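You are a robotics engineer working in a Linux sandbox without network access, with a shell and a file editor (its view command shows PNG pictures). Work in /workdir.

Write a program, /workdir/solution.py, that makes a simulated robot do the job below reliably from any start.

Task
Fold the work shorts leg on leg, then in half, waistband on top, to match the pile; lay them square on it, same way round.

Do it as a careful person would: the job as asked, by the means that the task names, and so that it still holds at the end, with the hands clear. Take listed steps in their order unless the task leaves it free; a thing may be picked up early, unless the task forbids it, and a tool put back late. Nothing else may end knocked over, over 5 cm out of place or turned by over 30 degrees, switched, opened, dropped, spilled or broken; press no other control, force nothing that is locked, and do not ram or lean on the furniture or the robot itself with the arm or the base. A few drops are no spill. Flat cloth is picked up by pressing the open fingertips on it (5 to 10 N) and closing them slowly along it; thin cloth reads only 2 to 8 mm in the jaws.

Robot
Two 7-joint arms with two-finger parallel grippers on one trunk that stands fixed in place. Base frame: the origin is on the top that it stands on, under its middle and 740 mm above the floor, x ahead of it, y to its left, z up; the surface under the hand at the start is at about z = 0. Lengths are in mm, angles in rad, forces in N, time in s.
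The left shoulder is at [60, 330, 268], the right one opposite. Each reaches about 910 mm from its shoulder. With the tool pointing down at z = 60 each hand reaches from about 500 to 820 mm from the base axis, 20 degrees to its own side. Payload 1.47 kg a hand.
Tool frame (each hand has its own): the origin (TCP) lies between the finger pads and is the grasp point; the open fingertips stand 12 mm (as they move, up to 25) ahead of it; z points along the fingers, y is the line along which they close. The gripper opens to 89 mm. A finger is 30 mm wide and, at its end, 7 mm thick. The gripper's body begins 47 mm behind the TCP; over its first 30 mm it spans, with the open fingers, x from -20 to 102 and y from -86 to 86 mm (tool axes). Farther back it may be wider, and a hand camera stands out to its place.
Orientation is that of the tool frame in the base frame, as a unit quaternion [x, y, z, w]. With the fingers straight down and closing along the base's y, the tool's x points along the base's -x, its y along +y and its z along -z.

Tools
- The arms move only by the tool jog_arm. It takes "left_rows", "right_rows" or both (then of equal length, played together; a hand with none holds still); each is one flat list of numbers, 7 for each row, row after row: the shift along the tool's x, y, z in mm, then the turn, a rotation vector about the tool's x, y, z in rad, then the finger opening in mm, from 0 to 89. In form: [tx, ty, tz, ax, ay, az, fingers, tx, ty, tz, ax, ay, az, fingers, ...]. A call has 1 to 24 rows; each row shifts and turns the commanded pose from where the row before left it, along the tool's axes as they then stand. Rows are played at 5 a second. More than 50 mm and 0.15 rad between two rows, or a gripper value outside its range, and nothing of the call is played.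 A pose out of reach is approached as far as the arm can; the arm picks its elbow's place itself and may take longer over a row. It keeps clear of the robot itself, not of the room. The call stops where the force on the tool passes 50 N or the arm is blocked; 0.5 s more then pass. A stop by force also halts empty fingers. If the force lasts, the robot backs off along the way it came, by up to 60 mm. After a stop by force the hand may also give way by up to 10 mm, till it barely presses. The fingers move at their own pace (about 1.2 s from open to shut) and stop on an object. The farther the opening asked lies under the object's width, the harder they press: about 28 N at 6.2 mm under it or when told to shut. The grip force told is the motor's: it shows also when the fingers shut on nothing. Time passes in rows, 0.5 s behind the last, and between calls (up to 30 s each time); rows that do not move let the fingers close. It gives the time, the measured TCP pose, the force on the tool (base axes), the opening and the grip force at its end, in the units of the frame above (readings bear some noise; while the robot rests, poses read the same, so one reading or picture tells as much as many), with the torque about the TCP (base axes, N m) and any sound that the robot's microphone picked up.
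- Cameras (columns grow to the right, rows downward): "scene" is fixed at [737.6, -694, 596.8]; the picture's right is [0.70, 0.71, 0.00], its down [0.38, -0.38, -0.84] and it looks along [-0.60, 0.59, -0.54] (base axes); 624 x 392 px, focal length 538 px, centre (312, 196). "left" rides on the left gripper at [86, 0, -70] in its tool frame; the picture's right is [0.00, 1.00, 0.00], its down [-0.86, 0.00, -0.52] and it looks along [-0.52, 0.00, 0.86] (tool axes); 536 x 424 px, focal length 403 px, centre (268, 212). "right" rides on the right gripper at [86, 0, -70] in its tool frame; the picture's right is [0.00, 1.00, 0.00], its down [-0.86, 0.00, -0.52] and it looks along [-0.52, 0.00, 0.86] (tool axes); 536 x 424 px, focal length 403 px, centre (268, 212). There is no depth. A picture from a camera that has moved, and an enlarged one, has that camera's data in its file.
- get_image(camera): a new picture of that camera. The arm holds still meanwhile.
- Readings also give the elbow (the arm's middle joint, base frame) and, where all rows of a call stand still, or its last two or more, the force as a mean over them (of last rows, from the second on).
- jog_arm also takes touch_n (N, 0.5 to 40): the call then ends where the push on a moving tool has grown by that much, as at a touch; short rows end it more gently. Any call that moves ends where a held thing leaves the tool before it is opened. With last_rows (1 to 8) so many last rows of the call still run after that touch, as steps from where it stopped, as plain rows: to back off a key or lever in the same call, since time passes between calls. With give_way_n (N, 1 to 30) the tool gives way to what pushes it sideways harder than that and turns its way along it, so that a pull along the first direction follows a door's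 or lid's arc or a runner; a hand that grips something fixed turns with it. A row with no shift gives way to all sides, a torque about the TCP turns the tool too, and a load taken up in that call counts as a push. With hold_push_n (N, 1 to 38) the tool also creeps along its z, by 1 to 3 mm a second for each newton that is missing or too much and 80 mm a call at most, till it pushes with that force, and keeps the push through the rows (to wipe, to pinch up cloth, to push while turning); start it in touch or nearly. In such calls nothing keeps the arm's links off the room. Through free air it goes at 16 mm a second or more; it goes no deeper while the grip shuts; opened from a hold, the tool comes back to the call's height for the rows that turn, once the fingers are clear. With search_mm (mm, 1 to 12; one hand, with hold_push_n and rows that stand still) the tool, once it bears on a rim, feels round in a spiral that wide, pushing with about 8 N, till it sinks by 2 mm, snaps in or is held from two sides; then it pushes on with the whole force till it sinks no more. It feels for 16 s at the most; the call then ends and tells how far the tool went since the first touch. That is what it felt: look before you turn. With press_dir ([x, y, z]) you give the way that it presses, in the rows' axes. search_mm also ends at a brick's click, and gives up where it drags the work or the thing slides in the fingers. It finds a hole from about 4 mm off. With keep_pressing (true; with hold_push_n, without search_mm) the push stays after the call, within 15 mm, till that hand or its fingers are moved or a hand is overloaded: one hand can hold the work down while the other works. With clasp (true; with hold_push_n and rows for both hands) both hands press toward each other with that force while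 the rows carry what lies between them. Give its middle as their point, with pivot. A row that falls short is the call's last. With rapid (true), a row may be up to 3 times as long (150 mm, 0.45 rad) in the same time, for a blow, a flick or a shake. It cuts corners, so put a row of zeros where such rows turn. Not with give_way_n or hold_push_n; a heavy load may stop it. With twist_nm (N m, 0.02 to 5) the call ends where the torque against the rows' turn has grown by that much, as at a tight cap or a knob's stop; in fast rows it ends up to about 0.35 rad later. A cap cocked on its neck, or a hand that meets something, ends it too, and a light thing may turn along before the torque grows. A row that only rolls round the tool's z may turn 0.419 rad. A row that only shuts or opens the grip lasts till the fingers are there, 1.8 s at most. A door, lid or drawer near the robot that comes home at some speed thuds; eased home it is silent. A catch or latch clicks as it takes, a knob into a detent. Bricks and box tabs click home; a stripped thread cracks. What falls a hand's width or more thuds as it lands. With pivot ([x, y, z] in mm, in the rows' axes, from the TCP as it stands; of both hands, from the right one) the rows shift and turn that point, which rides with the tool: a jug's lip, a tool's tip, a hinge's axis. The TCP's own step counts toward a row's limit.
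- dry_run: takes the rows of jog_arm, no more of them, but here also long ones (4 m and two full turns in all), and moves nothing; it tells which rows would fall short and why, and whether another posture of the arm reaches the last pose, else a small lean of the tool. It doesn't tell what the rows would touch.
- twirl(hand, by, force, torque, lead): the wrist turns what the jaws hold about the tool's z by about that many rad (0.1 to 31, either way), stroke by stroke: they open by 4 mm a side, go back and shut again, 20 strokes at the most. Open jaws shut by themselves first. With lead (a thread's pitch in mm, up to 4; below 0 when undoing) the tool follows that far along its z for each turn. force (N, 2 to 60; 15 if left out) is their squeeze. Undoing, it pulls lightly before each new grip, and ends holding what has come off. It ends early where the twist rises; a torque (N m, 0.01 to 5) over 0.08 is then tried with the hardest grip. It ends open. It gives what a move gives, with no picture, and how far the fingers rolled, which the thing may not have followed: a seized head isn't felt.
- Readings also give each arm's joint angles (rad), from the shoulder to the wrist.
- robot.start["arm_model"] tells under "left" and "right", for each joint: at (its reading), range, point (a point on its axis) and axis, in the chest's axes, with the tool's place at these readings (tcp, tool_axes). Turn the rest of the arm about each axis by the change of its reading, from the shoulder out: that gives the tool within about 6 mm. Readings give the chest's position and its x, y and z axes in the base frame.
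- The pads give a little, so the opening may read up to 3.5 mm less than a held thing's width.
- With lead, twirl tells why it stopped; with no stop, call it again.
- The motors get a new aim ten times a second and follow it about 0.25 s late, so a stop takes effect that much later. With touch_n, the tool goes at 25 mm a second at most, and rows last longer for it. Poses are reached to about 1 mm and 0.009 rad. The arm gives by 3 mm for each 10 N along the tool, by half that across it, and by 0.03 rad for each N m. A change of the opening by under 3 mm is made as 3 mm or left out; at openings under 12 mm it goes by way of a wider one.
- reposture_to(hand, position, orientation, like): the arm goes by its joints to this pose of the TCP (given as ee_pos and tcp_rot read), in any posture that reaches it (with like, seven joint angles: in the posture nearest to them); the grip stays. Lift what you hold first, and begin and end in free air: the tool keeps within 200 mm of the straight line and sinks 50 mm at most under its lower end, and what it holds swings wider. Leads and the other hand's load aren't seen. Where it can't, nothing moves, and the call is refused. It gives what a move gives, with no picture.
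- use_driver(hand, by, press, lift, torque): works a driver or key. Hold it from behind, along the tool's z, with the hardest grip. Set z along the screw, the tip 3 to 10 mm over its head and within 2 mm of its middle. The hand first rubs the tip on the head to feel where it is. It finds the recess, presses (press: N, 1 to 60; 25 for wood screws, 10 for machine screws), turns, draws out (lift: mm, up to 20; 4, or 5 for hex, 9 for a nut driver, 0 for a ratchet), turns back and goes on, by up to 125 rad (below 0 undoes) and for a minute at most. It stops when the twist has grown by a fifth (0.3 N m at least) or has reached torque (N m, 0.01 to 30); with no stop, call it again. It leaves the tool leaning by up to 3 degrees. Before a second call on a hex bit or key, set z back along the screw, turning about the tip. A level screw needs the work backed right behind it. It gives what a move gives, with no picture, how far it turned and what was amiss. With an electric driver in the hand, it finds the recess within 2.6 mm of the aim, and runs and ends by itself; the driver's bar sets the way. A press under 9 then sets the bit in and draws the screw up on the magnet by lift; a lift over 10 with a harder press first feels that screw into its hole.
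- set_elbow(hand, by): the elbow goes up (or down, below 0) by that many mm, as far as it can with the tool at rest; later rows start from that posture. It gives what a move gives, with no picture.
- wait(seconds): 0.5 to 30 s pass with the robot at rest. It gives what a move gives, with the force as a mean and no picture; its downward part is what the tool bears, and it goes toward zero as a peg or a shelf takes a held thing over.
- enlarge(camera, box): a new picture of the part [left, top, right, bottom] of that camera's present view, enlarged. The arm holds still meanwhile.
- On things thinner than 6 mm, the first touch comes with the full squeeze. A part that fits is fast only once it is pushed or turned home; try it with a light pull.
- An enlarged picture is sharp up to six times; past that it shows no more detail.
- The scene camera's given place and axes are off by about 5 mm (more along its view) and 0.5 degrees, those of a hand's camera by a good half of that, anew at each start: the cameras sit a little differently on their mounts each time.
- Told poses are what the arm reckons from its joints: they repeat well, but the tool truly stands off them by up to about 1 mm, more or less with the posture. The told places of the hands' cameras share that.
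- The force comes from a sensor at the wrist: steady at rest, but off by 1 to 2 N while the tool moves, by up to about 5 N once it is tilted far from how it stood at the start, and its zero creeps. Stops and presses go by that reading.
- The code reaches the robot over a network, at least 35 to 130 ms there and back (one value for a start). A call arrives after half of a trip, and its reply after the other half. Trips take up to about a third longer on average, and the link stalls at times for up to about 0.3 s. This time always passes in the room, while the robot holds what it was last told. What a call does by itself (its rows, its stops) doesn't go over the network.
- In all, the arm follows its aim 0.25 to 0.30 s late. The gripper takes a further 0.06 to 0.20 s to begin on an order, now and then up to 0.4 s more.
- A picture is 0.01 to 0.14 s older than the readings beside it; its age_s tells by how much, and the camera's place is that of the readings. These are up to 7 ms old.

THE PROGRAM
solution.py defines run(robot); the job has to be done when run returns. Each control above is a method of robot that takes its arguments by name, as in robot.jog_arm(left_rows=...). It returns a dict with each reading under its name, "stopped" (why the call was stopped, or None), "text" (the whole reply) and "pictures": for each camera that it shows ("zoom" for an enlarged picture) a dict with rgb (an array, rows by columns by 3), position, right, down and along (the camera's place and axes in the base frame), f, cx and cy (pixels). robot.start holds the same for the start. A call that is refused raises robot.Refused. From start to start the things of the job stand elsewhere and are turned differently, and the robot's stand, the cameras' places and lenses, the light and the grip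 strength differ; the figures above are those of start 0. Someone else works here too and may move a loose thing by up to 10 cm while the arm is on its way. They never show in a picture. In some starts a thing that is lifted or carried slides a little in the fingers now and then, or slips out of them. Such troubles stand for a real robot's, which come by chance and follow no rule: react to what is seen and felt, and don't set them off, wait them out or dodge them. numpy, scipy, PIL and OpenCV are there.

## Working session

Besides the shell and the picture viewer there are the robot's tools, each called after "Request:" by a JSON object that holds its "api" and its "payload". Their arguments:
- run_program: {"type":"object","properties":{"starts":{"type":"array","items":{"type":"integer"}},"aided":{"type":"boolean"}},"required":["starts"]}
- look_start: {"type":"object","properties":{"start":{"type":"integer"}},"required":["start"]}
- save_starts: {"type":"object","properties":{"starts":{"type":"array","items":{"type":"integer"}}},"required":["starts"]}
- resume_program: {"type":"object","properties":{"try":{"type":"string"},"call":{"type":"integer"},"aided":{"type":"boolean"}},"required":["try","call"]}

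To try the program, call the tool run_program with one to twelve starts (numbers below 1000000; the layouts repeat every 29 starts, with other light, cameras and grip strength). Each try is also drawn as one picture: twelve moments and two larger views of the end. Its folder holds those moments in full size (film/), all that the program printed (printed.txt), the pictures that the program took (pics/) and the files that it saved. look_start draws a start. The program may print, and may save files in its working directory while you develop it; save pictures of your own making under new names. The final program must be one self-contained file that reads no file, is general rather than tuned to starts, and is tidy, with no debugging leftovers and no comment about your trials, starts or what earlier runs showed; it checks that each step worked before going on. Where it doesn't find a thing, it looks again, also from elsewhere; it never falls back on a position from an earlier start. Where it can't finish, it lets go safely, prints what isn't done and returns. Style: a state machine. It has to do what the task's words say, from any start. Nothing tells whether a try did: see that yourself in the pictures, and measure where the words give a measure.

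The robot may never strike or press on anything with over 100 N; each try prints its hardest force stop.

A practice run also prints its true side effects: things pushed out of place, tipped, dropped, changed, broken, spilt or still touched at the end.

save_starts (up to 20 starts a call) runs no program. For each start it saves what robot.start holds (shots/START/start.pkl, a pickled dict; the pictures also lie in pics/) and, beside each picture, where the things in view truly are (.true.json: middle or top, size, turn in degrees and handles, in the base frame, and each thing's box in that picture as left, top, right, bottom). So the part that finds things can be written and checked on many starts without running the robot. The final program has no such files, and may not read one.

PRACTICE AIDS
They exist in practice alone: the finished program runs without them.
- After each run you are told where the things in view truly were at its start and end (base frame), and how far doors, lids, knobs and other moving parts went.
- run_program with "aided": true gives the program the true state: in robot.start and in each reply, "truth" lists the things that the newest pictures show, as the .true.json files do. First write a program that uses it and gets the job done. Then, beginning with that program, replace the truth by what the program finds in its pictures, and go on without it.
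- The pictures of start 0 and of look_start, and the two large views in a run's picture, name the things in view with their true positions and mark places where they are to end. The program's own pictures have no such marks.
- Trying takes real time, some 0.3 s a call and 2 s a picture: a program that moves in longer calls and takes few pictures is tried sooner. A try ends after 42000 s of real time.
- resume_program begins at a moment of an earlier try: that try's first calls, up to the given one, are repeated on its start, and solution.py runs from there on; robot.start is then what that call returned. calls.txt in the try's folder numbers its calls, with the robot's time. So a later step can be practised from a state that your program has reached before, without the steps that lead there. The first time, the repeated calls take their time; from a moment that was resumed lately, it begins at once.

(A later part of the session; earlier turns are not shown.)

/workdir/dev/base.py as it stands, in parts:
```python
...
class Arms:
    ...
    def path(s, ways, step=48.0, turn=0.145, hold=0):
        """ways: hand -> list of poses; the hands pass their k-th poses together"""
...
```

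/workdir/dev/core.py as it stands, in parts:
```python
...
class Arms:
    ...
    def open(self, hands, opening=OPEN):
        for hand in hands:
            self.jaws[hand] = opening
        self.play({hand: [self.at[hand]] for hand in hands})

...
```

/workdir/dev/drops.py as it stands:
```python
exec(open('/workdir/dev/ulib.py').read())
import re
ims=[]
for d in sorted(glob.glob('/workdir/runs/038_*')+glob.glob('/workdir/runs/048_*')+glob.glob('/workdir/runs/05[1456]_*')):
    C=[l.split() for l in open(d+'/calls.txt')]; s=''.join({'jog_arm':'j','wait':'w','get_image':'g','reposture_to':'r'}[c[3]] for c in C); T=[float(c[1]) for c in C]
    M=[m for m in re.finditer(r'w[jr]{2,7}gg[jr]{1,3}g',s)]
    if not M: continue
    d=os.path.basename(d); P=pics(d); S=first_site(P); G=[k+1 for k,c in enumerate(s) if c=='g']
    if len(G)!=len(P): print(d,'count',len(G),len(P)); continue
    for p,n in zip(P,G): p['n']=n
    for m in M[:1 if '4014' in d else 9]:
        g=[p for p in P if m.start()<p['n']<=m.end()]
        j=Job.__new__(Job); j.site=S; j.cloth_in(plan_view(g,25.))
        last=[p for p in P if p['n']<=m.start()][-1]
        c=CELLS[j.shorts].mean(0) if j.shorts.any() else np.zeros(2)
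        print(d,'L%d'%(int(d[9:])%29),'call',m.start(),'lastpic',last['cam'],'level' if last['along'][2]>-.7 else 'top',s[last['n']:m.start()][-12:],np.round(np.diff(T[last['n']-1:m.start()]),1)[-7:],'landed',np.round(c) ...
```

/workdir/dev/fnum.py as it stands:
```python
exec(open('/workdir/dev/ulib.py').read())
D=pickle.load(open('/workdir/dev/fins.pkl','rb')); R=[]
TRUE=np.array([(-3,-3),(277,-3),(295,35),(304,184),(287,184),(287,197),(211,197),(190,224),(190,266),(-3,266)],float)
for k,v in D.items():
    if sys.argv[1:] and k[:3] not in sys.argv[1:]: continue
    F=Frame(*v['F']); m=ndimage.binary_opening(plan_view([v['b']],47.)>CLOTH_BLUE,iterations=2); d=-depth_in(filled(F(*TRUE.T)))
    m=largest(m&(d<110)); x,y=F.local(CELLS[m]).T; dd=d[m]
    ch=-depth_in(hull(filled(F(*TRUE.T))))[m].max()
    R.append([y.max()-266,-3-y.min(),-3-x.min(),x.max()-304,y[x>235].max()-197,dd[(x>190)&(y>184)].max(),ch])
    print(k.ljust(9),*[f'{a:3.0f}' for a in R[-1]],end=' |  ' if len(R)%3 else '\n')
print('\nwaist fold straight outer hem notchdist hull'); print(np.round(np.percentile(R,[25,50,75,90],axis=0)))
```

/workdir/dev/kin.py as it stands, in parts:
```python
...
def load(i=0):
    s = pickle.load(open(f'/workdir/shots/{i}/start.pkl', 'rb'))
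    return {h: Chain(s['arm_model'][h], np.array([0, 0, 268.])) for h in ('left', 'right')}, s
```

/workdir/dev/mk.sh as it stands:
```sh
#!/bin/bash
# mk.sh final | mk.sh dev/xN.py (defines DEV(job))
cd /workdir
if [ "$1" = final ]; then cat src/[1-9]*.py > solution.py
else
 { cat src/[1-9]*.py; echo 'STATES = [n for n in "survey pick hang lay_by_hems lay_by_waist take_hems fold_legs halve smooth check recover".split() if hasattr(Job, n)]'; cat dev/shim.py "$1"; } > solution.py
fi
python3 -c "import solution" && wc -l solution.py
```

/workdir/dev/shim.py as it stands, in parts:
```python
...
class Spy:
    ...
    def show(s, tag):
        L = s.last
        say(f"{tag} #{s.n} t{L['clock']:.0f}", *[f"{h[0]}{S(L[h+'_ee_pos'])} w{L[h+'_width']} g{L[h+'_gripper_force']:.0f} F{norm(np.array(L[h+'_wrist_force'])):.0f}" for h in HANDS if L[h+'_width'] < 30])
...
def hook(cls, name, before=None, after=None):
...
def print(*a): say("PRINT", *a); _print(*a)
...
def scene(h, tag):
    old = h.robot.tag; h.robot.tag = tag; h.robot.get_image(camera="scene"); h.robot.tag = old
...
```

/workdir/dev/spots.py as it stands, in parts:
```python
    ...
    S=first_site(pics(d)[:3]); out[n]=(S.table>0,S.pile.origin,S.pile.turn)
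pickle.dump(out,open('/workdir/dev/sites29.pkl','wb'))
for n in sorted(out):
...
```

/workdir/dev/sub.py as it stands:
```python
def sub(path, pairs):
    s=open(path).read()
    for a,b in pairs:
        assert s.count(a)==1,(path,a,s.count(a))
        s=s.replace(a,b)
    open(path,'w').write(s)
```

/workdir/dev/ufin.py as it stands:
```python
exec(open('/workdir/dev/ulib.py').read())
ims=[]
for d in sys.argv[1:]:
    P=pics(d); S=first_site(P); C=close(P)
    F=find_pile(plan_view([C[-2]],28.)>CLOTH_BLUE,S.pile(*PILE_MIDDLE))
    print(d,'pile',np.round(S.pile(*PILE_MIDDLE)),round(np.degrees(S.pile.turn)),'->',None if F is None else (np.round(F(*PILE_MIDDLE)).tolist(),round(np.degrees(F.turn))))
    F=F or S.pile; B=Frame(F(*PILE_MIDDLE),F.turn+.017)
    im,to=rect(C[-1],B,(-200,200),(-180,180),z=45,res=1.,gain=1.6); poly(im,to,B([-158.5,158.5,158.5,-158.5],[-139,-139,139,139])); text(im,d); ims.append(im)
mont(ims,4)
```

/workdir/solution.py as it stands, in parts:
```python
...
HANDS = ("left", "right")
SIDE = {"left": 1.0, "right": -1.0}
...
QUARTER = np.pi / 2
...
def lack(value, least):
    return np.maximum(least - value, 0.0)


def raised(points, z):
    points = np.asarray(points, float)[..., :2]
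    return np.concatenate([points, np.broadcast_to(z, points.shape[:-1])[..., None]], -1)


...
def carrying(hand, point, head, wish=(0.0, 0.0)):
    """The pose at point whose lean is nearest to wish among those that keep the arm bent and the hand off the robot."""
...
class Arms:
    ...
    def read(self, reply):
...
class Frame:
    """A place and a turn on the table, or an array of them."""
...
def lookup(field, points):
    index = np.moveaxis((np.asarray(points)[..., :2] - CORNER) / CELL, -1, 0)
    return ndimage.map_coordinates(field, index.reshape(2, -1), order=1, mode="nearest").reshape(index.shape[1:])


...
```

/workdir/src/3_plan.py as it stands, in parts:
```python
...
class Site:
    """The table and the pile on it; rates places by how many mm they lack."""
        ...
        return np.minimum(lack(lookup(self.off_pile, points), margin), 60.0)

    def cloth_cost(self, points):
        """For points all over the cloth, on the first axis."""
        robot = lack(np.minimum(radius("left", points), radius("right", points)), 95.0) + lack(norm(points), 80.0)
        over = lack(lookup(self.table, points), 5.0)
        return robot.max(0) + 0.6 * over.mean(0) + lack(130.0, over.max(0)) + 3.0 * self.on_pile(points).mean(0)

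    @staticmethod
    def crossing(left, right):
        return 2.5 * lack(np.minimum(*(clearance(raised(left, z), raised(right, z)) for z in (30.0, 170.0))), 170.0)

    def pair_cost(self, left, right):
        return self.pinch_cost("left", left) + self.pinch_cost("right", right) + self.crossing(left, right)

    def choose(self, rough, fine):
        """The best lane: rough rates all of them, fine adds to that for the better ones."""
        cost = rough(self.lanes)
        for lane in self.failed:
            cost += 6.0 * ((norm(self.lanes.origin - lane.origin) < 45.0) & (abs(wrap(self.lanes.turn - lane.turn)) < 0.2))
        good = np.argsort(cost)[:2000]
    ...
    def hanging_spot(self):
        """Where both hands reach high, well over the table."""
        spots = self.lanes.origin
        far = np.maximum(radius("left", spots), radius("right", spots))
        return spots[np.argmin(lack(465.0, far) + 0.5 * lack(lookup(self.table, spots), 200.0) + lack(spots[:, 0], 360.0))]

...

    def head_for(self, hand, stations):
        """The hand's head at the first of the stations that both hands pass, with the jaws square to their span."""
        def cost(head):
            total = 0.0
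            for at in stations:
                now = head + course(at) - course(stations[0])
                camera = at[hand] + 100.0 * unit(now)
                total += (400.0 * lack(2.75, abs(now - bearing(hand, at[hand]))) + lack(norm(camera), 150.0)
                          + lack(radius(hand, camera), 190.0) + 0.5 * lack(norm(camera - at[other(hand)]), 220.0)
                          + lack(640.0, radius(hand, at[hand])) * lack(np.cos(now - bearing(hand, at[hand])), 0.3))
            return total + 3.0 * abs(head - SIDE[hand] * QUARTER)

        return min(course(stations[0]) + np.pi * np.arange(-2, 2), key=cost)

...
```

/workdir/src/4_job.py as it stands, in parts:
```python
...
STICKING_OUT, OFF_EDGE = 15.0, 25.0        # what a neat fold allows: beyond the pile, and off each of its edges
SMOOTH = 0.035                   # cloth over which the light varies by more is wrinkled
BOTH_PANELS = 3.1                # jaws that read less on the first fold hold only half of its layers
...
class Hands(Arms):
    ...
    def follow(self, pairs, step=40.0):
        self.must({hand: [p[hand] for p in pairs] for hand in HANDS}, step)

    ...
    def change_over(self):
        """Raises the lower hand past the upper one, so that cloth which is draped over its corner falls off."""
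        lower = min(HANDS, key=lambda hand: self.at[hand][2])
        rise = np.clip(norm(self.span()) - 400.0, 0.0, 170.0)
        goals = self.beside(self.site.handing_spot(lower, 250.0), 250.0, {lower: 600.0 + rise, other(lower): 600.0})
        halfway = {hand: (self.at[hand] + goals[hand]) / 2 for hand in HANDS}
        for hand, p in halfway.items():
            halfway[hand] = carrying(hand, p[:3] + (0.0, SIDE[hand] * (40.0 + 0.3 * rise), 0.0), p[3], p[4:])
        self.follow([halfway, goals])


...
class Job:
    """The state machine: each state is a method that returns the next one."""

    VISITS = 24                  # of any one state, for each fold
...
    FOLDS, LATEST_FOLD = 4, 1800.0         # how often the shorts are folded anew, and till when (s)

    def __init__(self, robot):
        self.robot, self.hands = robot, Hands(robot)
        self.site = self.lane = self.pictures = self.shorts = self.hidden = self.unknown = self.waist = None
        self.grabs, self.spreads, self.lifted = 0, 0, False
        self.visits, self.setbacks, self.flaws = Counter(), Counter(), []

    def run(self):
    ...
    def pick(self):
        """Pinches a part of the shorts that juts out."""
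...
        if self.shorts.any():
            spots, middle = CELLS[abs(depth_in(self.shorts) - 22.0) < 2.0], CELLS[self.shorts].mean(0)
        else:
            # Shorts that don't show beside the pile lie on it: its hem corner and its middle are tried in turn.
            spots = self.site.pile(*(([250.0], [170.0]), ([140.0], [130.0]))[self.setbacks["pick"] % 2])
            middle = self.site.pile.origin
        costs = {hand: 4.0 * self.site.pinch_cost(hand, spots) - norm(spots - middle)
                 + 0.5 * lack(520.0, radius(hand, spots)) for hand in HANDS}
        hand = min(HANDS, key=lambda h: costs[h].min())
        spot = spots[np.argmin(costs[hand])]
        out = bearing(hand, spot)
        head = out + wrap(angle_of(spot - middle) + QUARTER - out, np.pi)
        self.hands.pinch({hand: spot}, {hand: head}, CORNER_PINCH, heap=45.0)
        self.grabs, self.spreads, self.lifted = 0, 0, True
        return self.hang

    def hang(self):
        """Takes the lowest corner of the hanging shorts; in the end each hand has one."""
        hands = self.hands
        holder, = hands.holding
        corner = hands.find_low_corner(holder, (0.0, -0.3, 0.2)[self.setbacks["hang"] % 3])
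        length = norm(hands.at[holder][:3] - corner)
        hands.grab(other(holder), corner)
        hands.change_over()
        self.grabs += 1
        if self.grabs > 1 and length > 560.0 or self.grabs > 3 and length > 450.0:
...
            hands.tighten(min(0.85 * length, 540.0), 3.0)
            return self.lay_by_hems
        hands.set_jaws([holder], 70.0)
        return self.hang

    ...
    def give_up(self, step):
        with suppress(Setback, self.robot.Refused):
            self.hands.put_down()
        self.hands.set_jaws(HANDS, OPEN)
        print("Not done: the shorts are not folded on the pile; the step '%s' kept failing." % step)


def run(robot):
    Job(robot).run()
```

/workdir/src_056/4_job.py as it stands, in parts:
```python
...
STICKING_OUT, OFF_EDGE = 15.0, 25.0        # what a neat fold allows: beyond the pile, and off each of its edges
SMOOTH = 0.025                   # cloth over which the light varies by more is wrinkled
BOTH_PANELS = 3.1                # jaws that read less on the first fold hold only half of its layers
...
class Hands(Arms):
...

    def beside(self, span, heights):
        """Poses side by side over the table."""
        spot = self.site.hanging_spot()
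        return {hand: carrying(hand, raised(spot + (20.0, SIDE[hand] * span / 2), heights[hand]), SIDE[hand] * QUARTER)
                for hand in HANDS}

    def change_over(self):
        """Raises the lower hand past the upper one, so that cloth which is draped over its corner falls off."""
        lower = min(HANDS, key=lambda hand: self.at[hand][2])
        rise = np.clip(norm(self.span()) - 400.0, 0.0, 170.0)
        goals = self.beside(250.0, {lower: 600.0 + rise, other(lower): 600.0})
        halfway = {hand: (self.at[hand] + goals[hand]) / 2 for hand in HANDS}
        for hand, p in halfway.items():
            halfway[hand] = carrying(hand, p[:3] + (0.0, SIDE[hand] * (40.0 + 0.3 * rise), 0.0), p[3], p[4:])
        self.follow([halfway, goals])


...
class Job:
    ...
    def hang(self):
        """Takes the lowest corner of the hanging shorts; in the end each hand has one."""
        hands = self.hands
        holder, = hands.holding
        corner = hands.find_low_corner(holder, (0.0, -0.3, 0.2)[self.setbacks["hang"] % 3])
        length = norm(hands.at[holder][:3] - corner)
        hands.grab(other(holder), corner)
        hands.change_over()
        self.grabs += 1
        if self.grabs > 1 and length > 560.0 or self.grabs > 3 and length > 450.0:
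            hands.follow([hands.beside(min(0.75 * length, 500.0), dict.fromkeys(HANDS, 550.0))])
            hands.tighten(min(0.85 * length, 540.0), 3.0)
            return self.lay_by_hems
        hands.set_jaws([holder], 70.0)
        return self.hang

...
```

```bash
cd /workdir; grep -c "^pick" runs/0[345][0-9]_*/printed.txt | grep -v ":0" ; python3 - <<'E'
exec(open('dev/sub.py').read())
sub('src/3_plan.py',[('''    def head_for(self, hand, stations):''','''    def handing_spot(self, taker, span):
        """The middle of the hands, span apart, at which shorts that slip from the taker fall well on the table."""
        aside = np.array([0.0, SIDE[taker] * span / 2])
        spots = self.hanging_spot() + np.linspace((20.0, 0.0), (-20.0, 0.0) - aside, 6)
        return spots[np.argmin(lack(lookup(self.table, spots + aside), 170.0))]

    def head_for(self, hand, stations):''')])
sub('src/4_job.py',[
('SMOOTH = 0.025 ','SMOOTH = 0.035 '),
('''    def beside(self, span, heights):
        """Poses side by side over the table."""
        spot = self.site.hanging_spot()
        return {hand: carrying(hand, raised(spot + (20.0, SIDE[hand] * span / 2), heights[hand]), SIDE[hand] * QUARTER)
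''','''    @staticmethod
    def beside(middle, span, heights):
        """Poses side by side."""
        return {hand: carrying(hand, raised(middle + (0.0, SIDE[hand] * span / 2), heights[hand]), SIDE[hand] * QUARTER)
'''),
('goals = self.beside(250.0, {','goals = self.beside(self.site.handing_spot(lower, 250.0), 250.0, {'),
('''            hands.follow([hands.beside(min(0.75 * length, 500.0), dict.fromkeys(HANDS, 550.0))])
''','''            middle = self.site.hanging_spot() + (20.0, 0.0)
            hands.follow([hands.beside(middle, min(0.75 * length, 500.0), dict.fromkeys(HANDS, 550.0))])
'''),
('''    FOLDS, LATEST_FOLD =''','''    MISSES = 8                   # empty picks after which the shorts count as out of reach
    FOLDS, LATEST_FOLD ='''),
('''        """Pinches a part of the shorts that juts out."""
''','''        """Pinches a part of the shorts that juts out."""
        if self.setbacks["pick"] >= self.MISSES:
            return self.give_up("pick")
''')])
E
sh dev/mk.sh final; cp solution.py solution_057.py; diff solution_056.py solution.py | grep -c '^[<>]'; python3 - <<'E'
import pickle,sys,numpy as np
sys.path.insert(0,'/workdir'); from solution import *
D=pickle.load(open('/workdir/dev/sites29.pkl','rb')); o=[]
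for n in sorted(D):
    S=Site(D[n][0],Frame(*D[n][1:]))
    o.append(f"{n}:"+"/".join(f"{np.round(S.handing_spot(h,250.)).astype(int).tolist()}{lookup(S.table,(S.handing_spot(h,250.)+(0,SIDE[h]*125))[None])[0]:.0f}" for h in HANDS).replace(' ',''))
print('  '.join(o))
E
cat > dev/xho.py <<'E'
# real hand-overs only; ends before the first lay
def DEV(job):
    hook(Hands, "change_over", None, lambda h, *a: (h.robot.show("  over"), scene(h, "over")))
    job.lay_by_hems = job.finish; job.flaws = ["hand-over test"]
    job.hands.put_down = lambda: None
    job.run()
E
bash dev/mk.sh dev/xho.py
```

```text
runs/056_start4014/printed.txt:23
1341 solution.py
24
0:[380,-20]225/[380,-20]225  1:[380,-20]225/[380,-20]225  2:[380,20]248/[340,145]188  3:[380,-20]221/[380,-20]223  4:[380,20]246/[340,145]185  5:[380,-20]221/[380,-20]221  6:[380,20]239/[340,145]180  7:[380,20]252/[340,145]192  8:[380,-20]185/[380,-20]183  9:[380,-20]223/[380,-20]223  10:[380,20]245/[340,145]185  11:[380,-20]221/[380,-20]221  12:[380,20]250/[340,145]191  13:[380,-20]229/[380,-20]229  14:[380,20]246/[340,145]187  15:[380,-20]227/[380,-20]227  16:[380,-20]225/[380,-20]225  17:[380,-20]225/[380,-20]225  18:[380,-20]225/[380,-20]223  19:[380,-20]227/[380,-20]227  20:[380,-20]227/[380,-20]227  21:[380,-20]225/[380,-20]225  22:[380,0]274/[348,100]192  23:[380,-20]173/[380,-20]173  24:[380,20]287/[356,95]183  25:[380,-20]229/[380,-20]229  26:[380,-20]225/[380,-20]227  27:[380,-20]227/[380,-20]227  28:[380,20]241/[340,145]183
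1432 solution.py
```

Request:
{"api": "resume_program", "payload": {"try": "056_start4014", "call": 1}}

```text
start 4014: the program ran to its end; ended at 97 s after 43 calls; force stops 0; side effects: work shorts is still touched; picture: runs/057_start4014/film.png
truly, at the start (base frame, mm): blue work shorts middle [188.0, 22.0, 27.0], its own corners (two of the hem, then the upper outer ends) [[175.0, 78.0, 2.0], [106.0, -25.0, 1.0], [137.0, 23.0, 13.0], [117.0, 75.0, 1.0]], the middle of its top edge [85.0, -76.0, 33.0], 24% lying open; folded work shorts middle [530.0, 463.0, 24.0], turned 45.0 degrees; folded work shorts middle [546.0, 451.0, 8.0], turned 43.0 degrees
truly, at the end (base frame, mm): blue work shorts middle [373.0, 40.0, 339.0], its own corners (two of the hem, then the upper outer ends) [[380.0, -250.0, 525.0], [386.0, 319.0, 563.0], [321.0, 253.0, 148.0], [335.0, -108.0, 102.0]], the middle of its top edge [372.0, 69.0, 111.0], 15% lying open
Not done: hand-over test.
```

```bash
cd /workdir && cut -c1-170 runs/057_start4014/say.txt; bash dev/mk.sh final; cmp solution.py solution_057.py && echo same; awk 'length>125' solution.py | wc -l; python3 -m pyflakes solution.py 2>&1 | head -3; grep -n "open(\|pickle\|truth" solution.py; rm -rf src_058; cp -r src src_058
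```

```text
SURVEY #0 t4
PICK #6 t14
  pinch l112,-76 
 ! reposture left 7 [-0.9, -0.5, -0.0, 2.2, -0.0, 1.4, -0.3]
 ! wound left 9 113,-76,96 [-0.2, -0.5, 1.6, 2.4, 0.7, 0.8, 0.3]
  shut #11 t30 l113,-77,41 w7.6 g23 F8
HANG #11 t30 l113,-77,41 w7.6 g23 F8
  corner 416,20,444  L441 held 
  grab #22 t52 l341,40,879 w6.5 g20 F5 r409,51,444 w2.5 g27 F1
  over #24 t59 l340,270,601 w6.5 g20 F1 r339,20,639 w2.5 g26 F1
HANG #26 t61 r340,20,639 w2.5 g27 F3
  corner 367,7,202  L679 held 
  grab #37 t84 l360,-24,201 w3.2 g4 F2 r341,-4,880 w2.5 g27 F3
  over #39 t91 l383,145,769 w2.5 g27 F4 r381,-106,601 w2.5 g26 F1
  taut 541 T0.8
PRINT Not done: hand-over test.
END #43 t97 l378,290,551 w2.5 g27 F1 r379,-250,551 w2.5 g27 F1
real 676
1341 solution.py
same
0
python3.13: No module named pyflakes
```

View /workdir/runs/057_start4014/film.png

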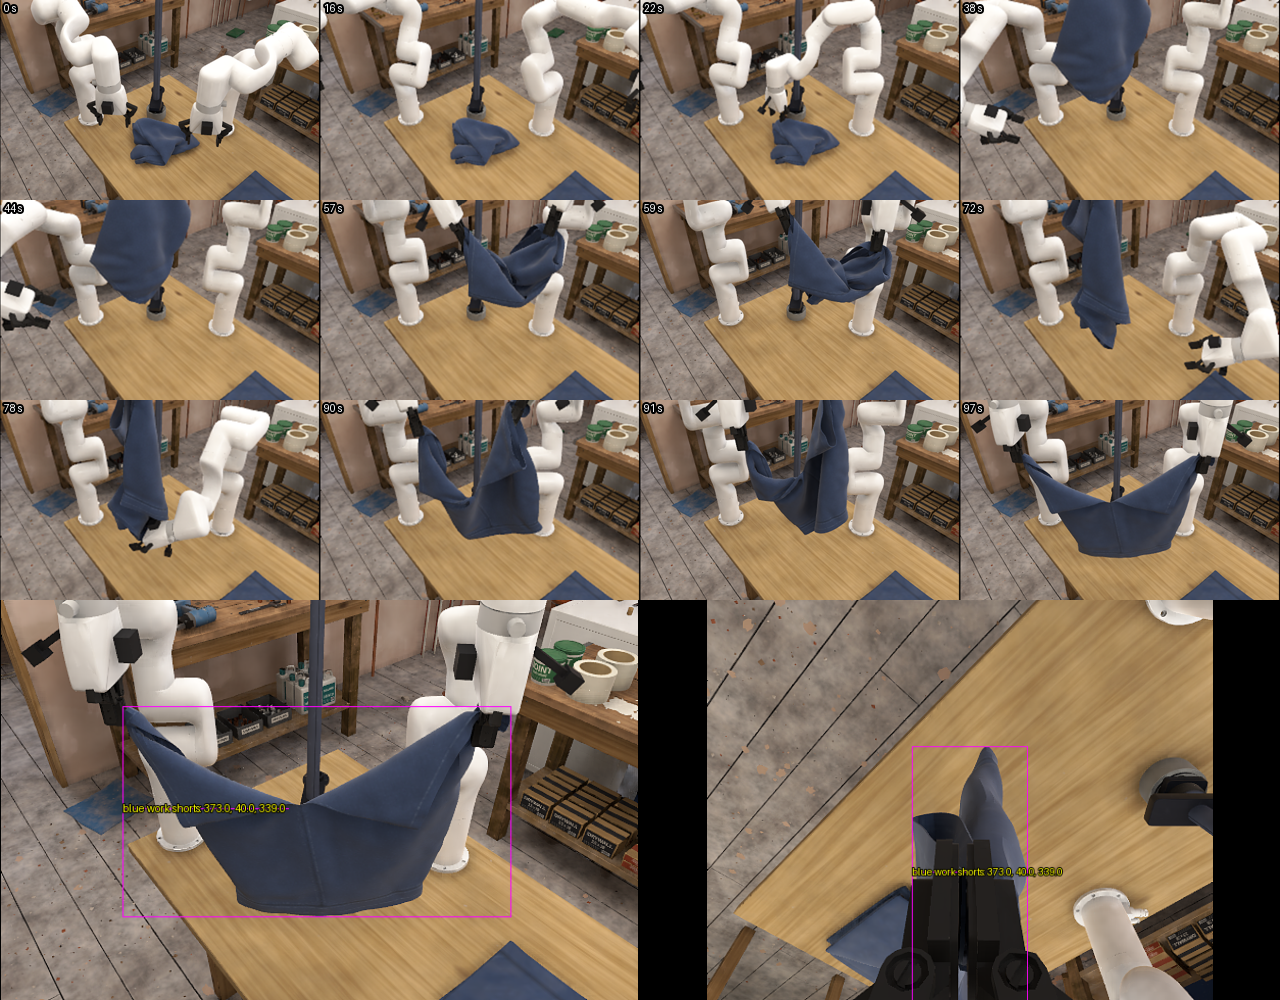

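Request:
{"api": "run_program", "payload": {"starts": [5029,5043,5023,5027,5021,5042,5030,5018,5025,5036]}}

```text
start 5029: the program ran to its end; ended at 293 s after 123 calls; force stops 0; side effects: none; picture: runs/058_start5029/film.png
truly, at the start (base frame, mm): blue work shorts middle [188.0, 22.0, 27.0], its own corners (two of the hem, then the upper outer ends) [[175.0, 78.0, 2.0], [106.0, -25.0, 1.0], [137.0, 23.0, 13.0], [117.0, 75.0, 1.0]], the middle of its top edge [85.0, -76.0, 33.0], 24% lying open; folded work shorts middle [530.0, 463.0, 24.0], turned 45.0 degrees; folded work shorts middle [546.0, 451.0, 8.0], turned 43.0 degrees
truly, at the end (base frame, mm): blue work shorts middle [533.0, 439.0, 46.0], its own corners (two of the hem, then the upper outer ends) [[583.0, 596.0, 42.0], [600.0, 578.0, 33.0], [475.0, 587.0, 36.0], [479.0, 545.0, 54.0]], the middle of its top edge [335.0, 458.0, 44.0], 29% lying open; folded work shorts middle [530.0, 463.0, 24.0], turned 45.0 degrees
Done: the shorts lie folded on the pile.

start 5043: the program ran to its end; ended at 315 s after 122 calls; force stops 0; side effects: none; picture: runs/058_start5043/film.png
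truly, at the start (base frame, mm): blue work shorts middle [382.0, -359.0, 27.0], its own corners (two of the hem, then the upper outer ends) [[356.0, -308.0, 1.0], [316.0, -426.0, 1.0], [334.0, -371.0, 13.0], [300.0, -326.0, 1.0]], the middle of its top edge [308.0, -481.0, 33.0], 24% lying open; folded work shorts middle [255.0, 54.0, 24.0], turned 78.0 degrees; folded work shorts middle [268.0, 42.0, 8.0], turned 75.0 degrees
truly, at the end (base frame, mm): blue work shorts middle [266.0, 30.0, 43.0], its own corners (two of the hem, then the upper outer ends) [[239.0, 198.0, 42.0], [292.0, 194.0, 35.0], [128.0, 136.0, 46.0], [114.0, 111.0, 43.0]], the middle of its top edge [80.0, -45.0, 53.0], 31% lying open
Done: the shorts lie folded on the pile.

start 5023: the program ran to its end; ended at 683 s after 295 calls; force stops 0; side effects: none; picture: runs/058_start5023/film.png
truly, at the start (base frame, mm): blue work shorts middle [227.0, -5.0, 27.0], its own corners (two of the hem, then the upper outer ends) [[230.0, 53.0, 2.0], [135.0, -26.0, 1.0], [179.0, 11.0, 13.0], [174.0, 67.0, 1.0]], the middle of its top edge [99.0, -69.0, 34.0], 24% lying open; folded work shorts middle [490.0, 383.0, 24.0], turned 30.0 degrees; folded work shorts middle [488.0, 366.0, 8.0], turned 27.0 degrees
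truly, at the end (base frame, mm): blue work shorts middle [484.0, 364.0, 45.0], its own corners (two of the hem, then the upper outer ends) [[614.0, 474.0, 43.0], [582.0, 514.0, 43.0], [475.0, 507.0, 40.0], [464.0, 505.0, 64.0]], the middle of its top edge [299.0, 435.0, 44.0], 29% lying open
check: the hems or the waistband are off those of the pile
Done: the shorts lie folded on the pile.

start 5027: the program ran to its end; ended at 1338 s after 541 calls; force stops 0; side effects: none; picture: runs/058_start5027/film.png
truly, at the start (base frame, mm): blue work shorts middle [211.0, -36.0, 27.0], its own corners (two of the hem, then the upper outer ends) [[184.0, 15.0, 2.0], [144.0, -103.0, 1.0], [162.0, -48.0, 13.0], [128.0, -3.0, 1.0]], the middle of its top edge [137.0, -158.0, 34.0], 24% lying open; folded work shorts middle [503.0, 408.0, 24.0], turned 55.0 degrees; folded work shorts middle [514.0, 395.0, 8.0], turned 52.0 degrees
truly, at the end (base frame, mm): blue work shorts middle [505.0, 385.0, 44.0], its own corners (two of the hem, then the upper outer ends) [[563.0, 545.0, 34.0], [545.0, 567.0, 37.0], [408.0, 500.0, 47.0], [420.0, 503.0, 62.0]], the middle of its top edge [311.0, 358.0, 54.0], 29% lying open; folded work shorts middle [503.0, 408.0, 24.0], turned 55.0 degrees
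check: the shorts stick out over the pile
halve: the legs don't lie on each other
halve: the legs don't lie on each other
Done: the shorts lie folded on the pile.

start 5021: the program ran to its end; ended at 278 s after 121 calls; force stops 0; side effects: none; picture: runs/058_start5021/film.png
truly, at the start (base frame, mm): blue work shorts middle [203.0, -34.0, 27.0], its own corners (two of the hem, then the upper outer ends) [[196.0, 23.0, 2.0], [117.0, -72.0, 1.0], [153.0, -28.0, 13.0], [138.0, 26.0, 1.0]], the middle of its top edge [90.0, -121.0, 33.0], 24% lying open; folded work shorts middle [493.0, 469.0, 24.0], turned 35.0 degrees; folded work shorts middle [496.0, 450.0, 8.0], turned 32.0 degrees
truly, at the end (base frame, mm): blue work shorts middle [483.0, 449.0, 45.0], its own corners (two of the hem, then the upper outer ends) [[582.0, 576.0, 34.0], [551.0, 601.0, 43.0], [453.0, 578.0, 43.0], [463.0, 597.0, 45.0]], the middle of its top edge [302.0, 514.0, 53.0], 30% lying open; folded work shorts middle [493.0, 469.0, 24.0], turned 35.0 degrees; folded work shorts middle [496.0, 450.0, 8.0], turned 32.0 degrees
Done: the shorts lie folded on the pile.

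start 5042: the program ran to its end; ended at 701 s after 339 calls; force stops 0; side effects: none; picture: runs/058_start5042/film.png
truly, at the start (base frame, mm): blue work shorts middle [295.0, -355.0, 27.0], its own corners (two of the hem, then the upper outer ends) [[260.0, -309.0, 1.0], [240.0, -431.0, 1.0], [249.0, -375.0, 13.0], [208.0, -335.0, 1.0]], the middle of its top edge [241.0, -487.0, 33.0], 24% lying open; folded work shorts middle [244.0, 78.0, 24.0], turned 93.0 degrees; folded work shorts middle [263.0, 80.0, 8.0], turned 90.0 degrees
truly, at the end (base frame, mm): blue work shorts middle [259.0, 64.0, 44.0], its own corners (two of the hem, then the upper outer ends) [[221.0, 214.0, 37.0], [195.0, 210.0, 33.0], [103.0, 103.0, 47.0], [118.0, 116.0, 57.0]], the middle of its top edge [105.0, -69.0, 55.0], 30% lying open
hang: no low corner is seen
hang: no low corner is seen
hang: no low corner is seen
halve: the legs don't lie on each other
hang: the cloth left the right hand
Done: the shorts lie folded on the pile.

start 5030: the program ran to its end; ended at 349 s after 148 calls; force stops 0; side effects: none; picture: runs/058_start5030/film.png
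truly, at the start (base frame, mm): blue work shorts middle [388.0, -71.0, 27.0], its own corners (two of the hem, then the upper outer ends) [[352.0, -26.0, 2.0], [336.0, -149.0, 1.0], [343.0, -92.0, 13.0], [301.0, -54.0, 1.0]], the middle of its top edge [339.0, -205.0, 34.0], 24% lying open
truly, at the end (base frame, mm): blue work shorts middle [393.0, 440.0, 44.0], its own corners (two of the hem, then the upper outer ends) [[292.0, 595.0, 33.0], [287.0, 553.0, 40.0], [246.0, 442.0, 50.0], [258.0, 452.0, 60.0]], the middle of its top edge [300.0, 272.0, 51.0], 29% lying open; folded work shorts middle [365.0, 448.0, 24.0], turned 105.0 degrees; folded work shorts middle [384.0, 445.0, 8.0], turned 102.0 degrees
Done: the shorts lie folded on the pile.

start 5018: the program ran to its end; ended at 365 s after 142 calls; force stops 0; side effects: none; picture: runs/058_start5018/film.png
truly, at the start (base frame, mm): blue work shorts middle [353.0, -201.0, 27.0], its own corners (two of the hem, then the upper outer ends) [[324.0, -150.0, 2.0], [288.0, -269.0, 1.0], [304.0, -214.0, 13.0], [269.0, -170.0, 1.0]], the middle of its top edge [282.0, -324.0, 34.0], 24% lying open; folded work shorts middle [372.0, 300.0, 24.0], turned 95.0 degrees; folded work shorts middle [391.0, 301.0, 8.0], turned 92.0 degrees
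truly, at the end (base frame, mm): blue work shorts middle [383.0, 288.0, 44.0], its own corners (two of the hem, then the upper outer ends) [[327.0, 435.0, 35.0], [280.0, 439.0, 40.0], [242.0, 319.0, 35.0], [246.0, 337.0, 55.0]], the middle of its top edge [250.0, 150.0, 49.0], 30% lying open
Done: the shorts lie folded on the pile.

start 5025: the program ran to its end; ended at 290 s after 114 calls; force stops 0; side effects: none; picture: runs/058_start5025/film.png
truly, at the start (base frame, mm): blue work shorts middle [309.0, -142.0, 27.0], its own corners (two of the hem, then the upper outer ends) [[283.0, -90.0, 1.0], [243.0, -208.0, 1.0], [261.0, -153.0, 13.0], [227.0, -109.0, 1.0]], the middle of its top edge [235.0, -263.0, 33.0], 24% lying open; folded work shorts middle [299.0, 250.0, 24.0], turned 82.0 degrees; folded work shorts middle [316.0, 241.0, 8.0], turned 80.0 degrees
truly, at the end (base frame, mm): blue work shorts middle [306.0, 231.0, 43.0], its own corners (two of the hem, then the upper outer ends) [[270.0, 379.0, 36.0], [247.0, 374.0, 45.0], [162.0, 295.0, 47.0], [190.0, 290.0, 71.0]], the middle of its top edge [141.0, 119.0, 54.0], 30% lying open
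Done: the shorts lie folded on the pile.

start 5036: the program ran to its end; ended at 290 s after 124 calls; force stops 0; side effects: none; picture: runs/058_start5036/film.png
truly, at the start (base frame, mm): blue work shorts middle [295.0, -105.0, 27.0], its own corners (two of the hem, then the upper outer ends) [[247.0, -73.0, 1.0], [268.0, -195.0, 1.0], [258.0, -139.0, 13.0], [207.0, -115.0, 1.0]], the middle of its top edge [287.0, -247.0, 34.0], 24% lying open
truly, at the end (base frame, mm): blue work shorts middle [369.0, 395.0, 44.0], its own corners (two of the hem, then the upper outer ends) [[279.0, 549.0, 43.0], [261.0, 527.0, 44.0], [218.0, 413.0, 47.0], [223.0, 430.0, 46.0]], the middle of its top edge [250.0, 243.0, 52.0], 29% lying open; folded work shorts middle [343.0, 409.0, 24.0], turned 100.0 degrees; folded work shorts middle [360.0, 408.0, 8.0], turned 98.0 degrees
Done: the shorts lie folded on the pile.
```

```bash
cd /workdir; python3 dev/fins.py 058 >/dev/null; python3 dev/fnum.py 058; python3 dev/ufin.py $(cd runs; ls -d 058_*) >/dev/null; cmp solution.py solution_057.py && echo same; sed -i "s#sorted(glob.glob('/workdir/runs/038_\*').*#sorted(glob.glob('/workdir/runs/058_*')):#" dev/drops.py; cp dev/a.png dev/fin058.png; timeout 300 python3 dev/drops.py
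```

```text
058_5018   -2   1  -8   4  20  20 -135 |  058_5021   11   1  -3  -0  24  22 -134 |  058_5023a   2   5  -5   8  30  29 -133
058_5023b   3   7  -4   4  22  21 -133 |  058_5025    5  -0  -6  -6  11  12 -137 |  058_5027a  -5  19  14  -3   6   5 -135
058_5027b  -3   2  -3  -0  -2   3 -135 |  058_5029    1   3  -5  -9  -3  12 -135 |  058_5030   -4   9  -1   7   0   1 -137
058_5036   -3  11  -4  -3  -2   7 -137 |  058_5042    9   5  -8  -8  -3  12 -137 |  058_5043   16   9  -5  -5  -3  19 -137

waist fold straight outer hem notchdist hull
[[  -3.    2.   -6.   -5.   -2.    6. -137.]
 [   1.    5.   -5.   -2.    3.   12. -135.]
 [   6.    9.   -3.    4.   20.   20. -135.]
 [  11.   11.   -1.    6.   24.   22. -133.]]
same
058_start5027 L10 call 275 lastpic left top  [] landed [356.  98.] edge 223
058_start5027 L10 call 399 lastpic left top  [] landed [355.  98.] edge 223
058_start5042 L25 call 199 lastpic left top  [] landed [ 361. -210.] edge 244
```

View /workdir/dev/fin058.png

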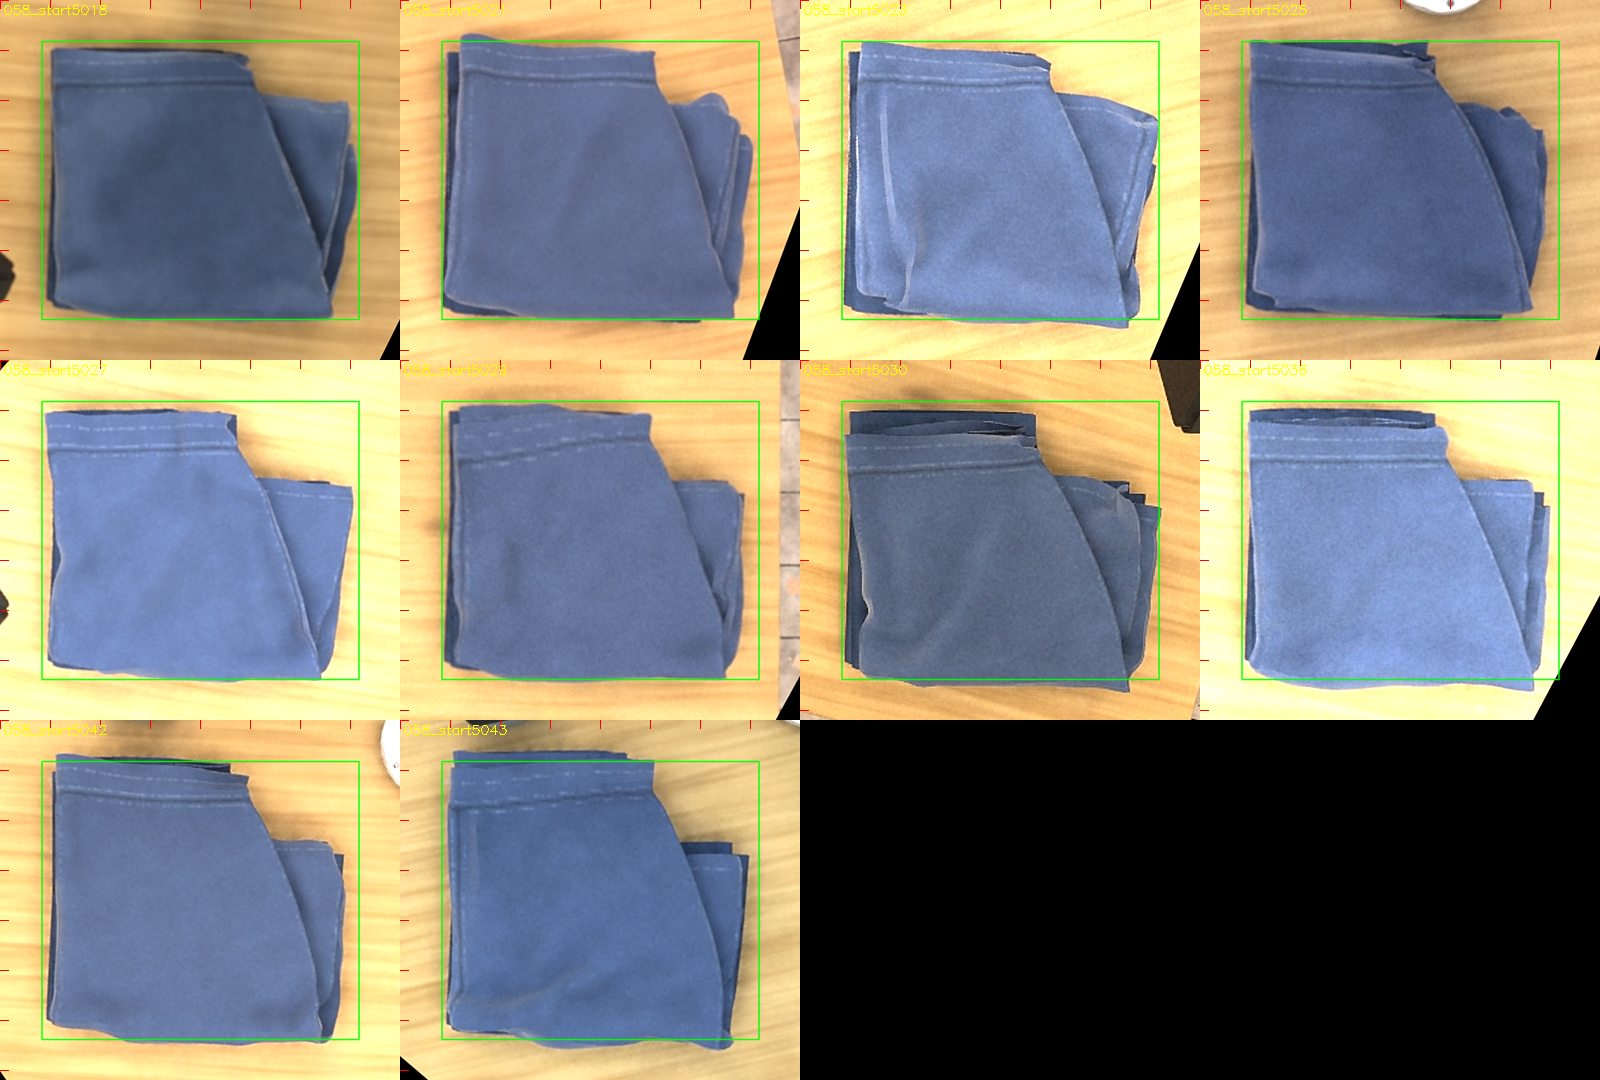

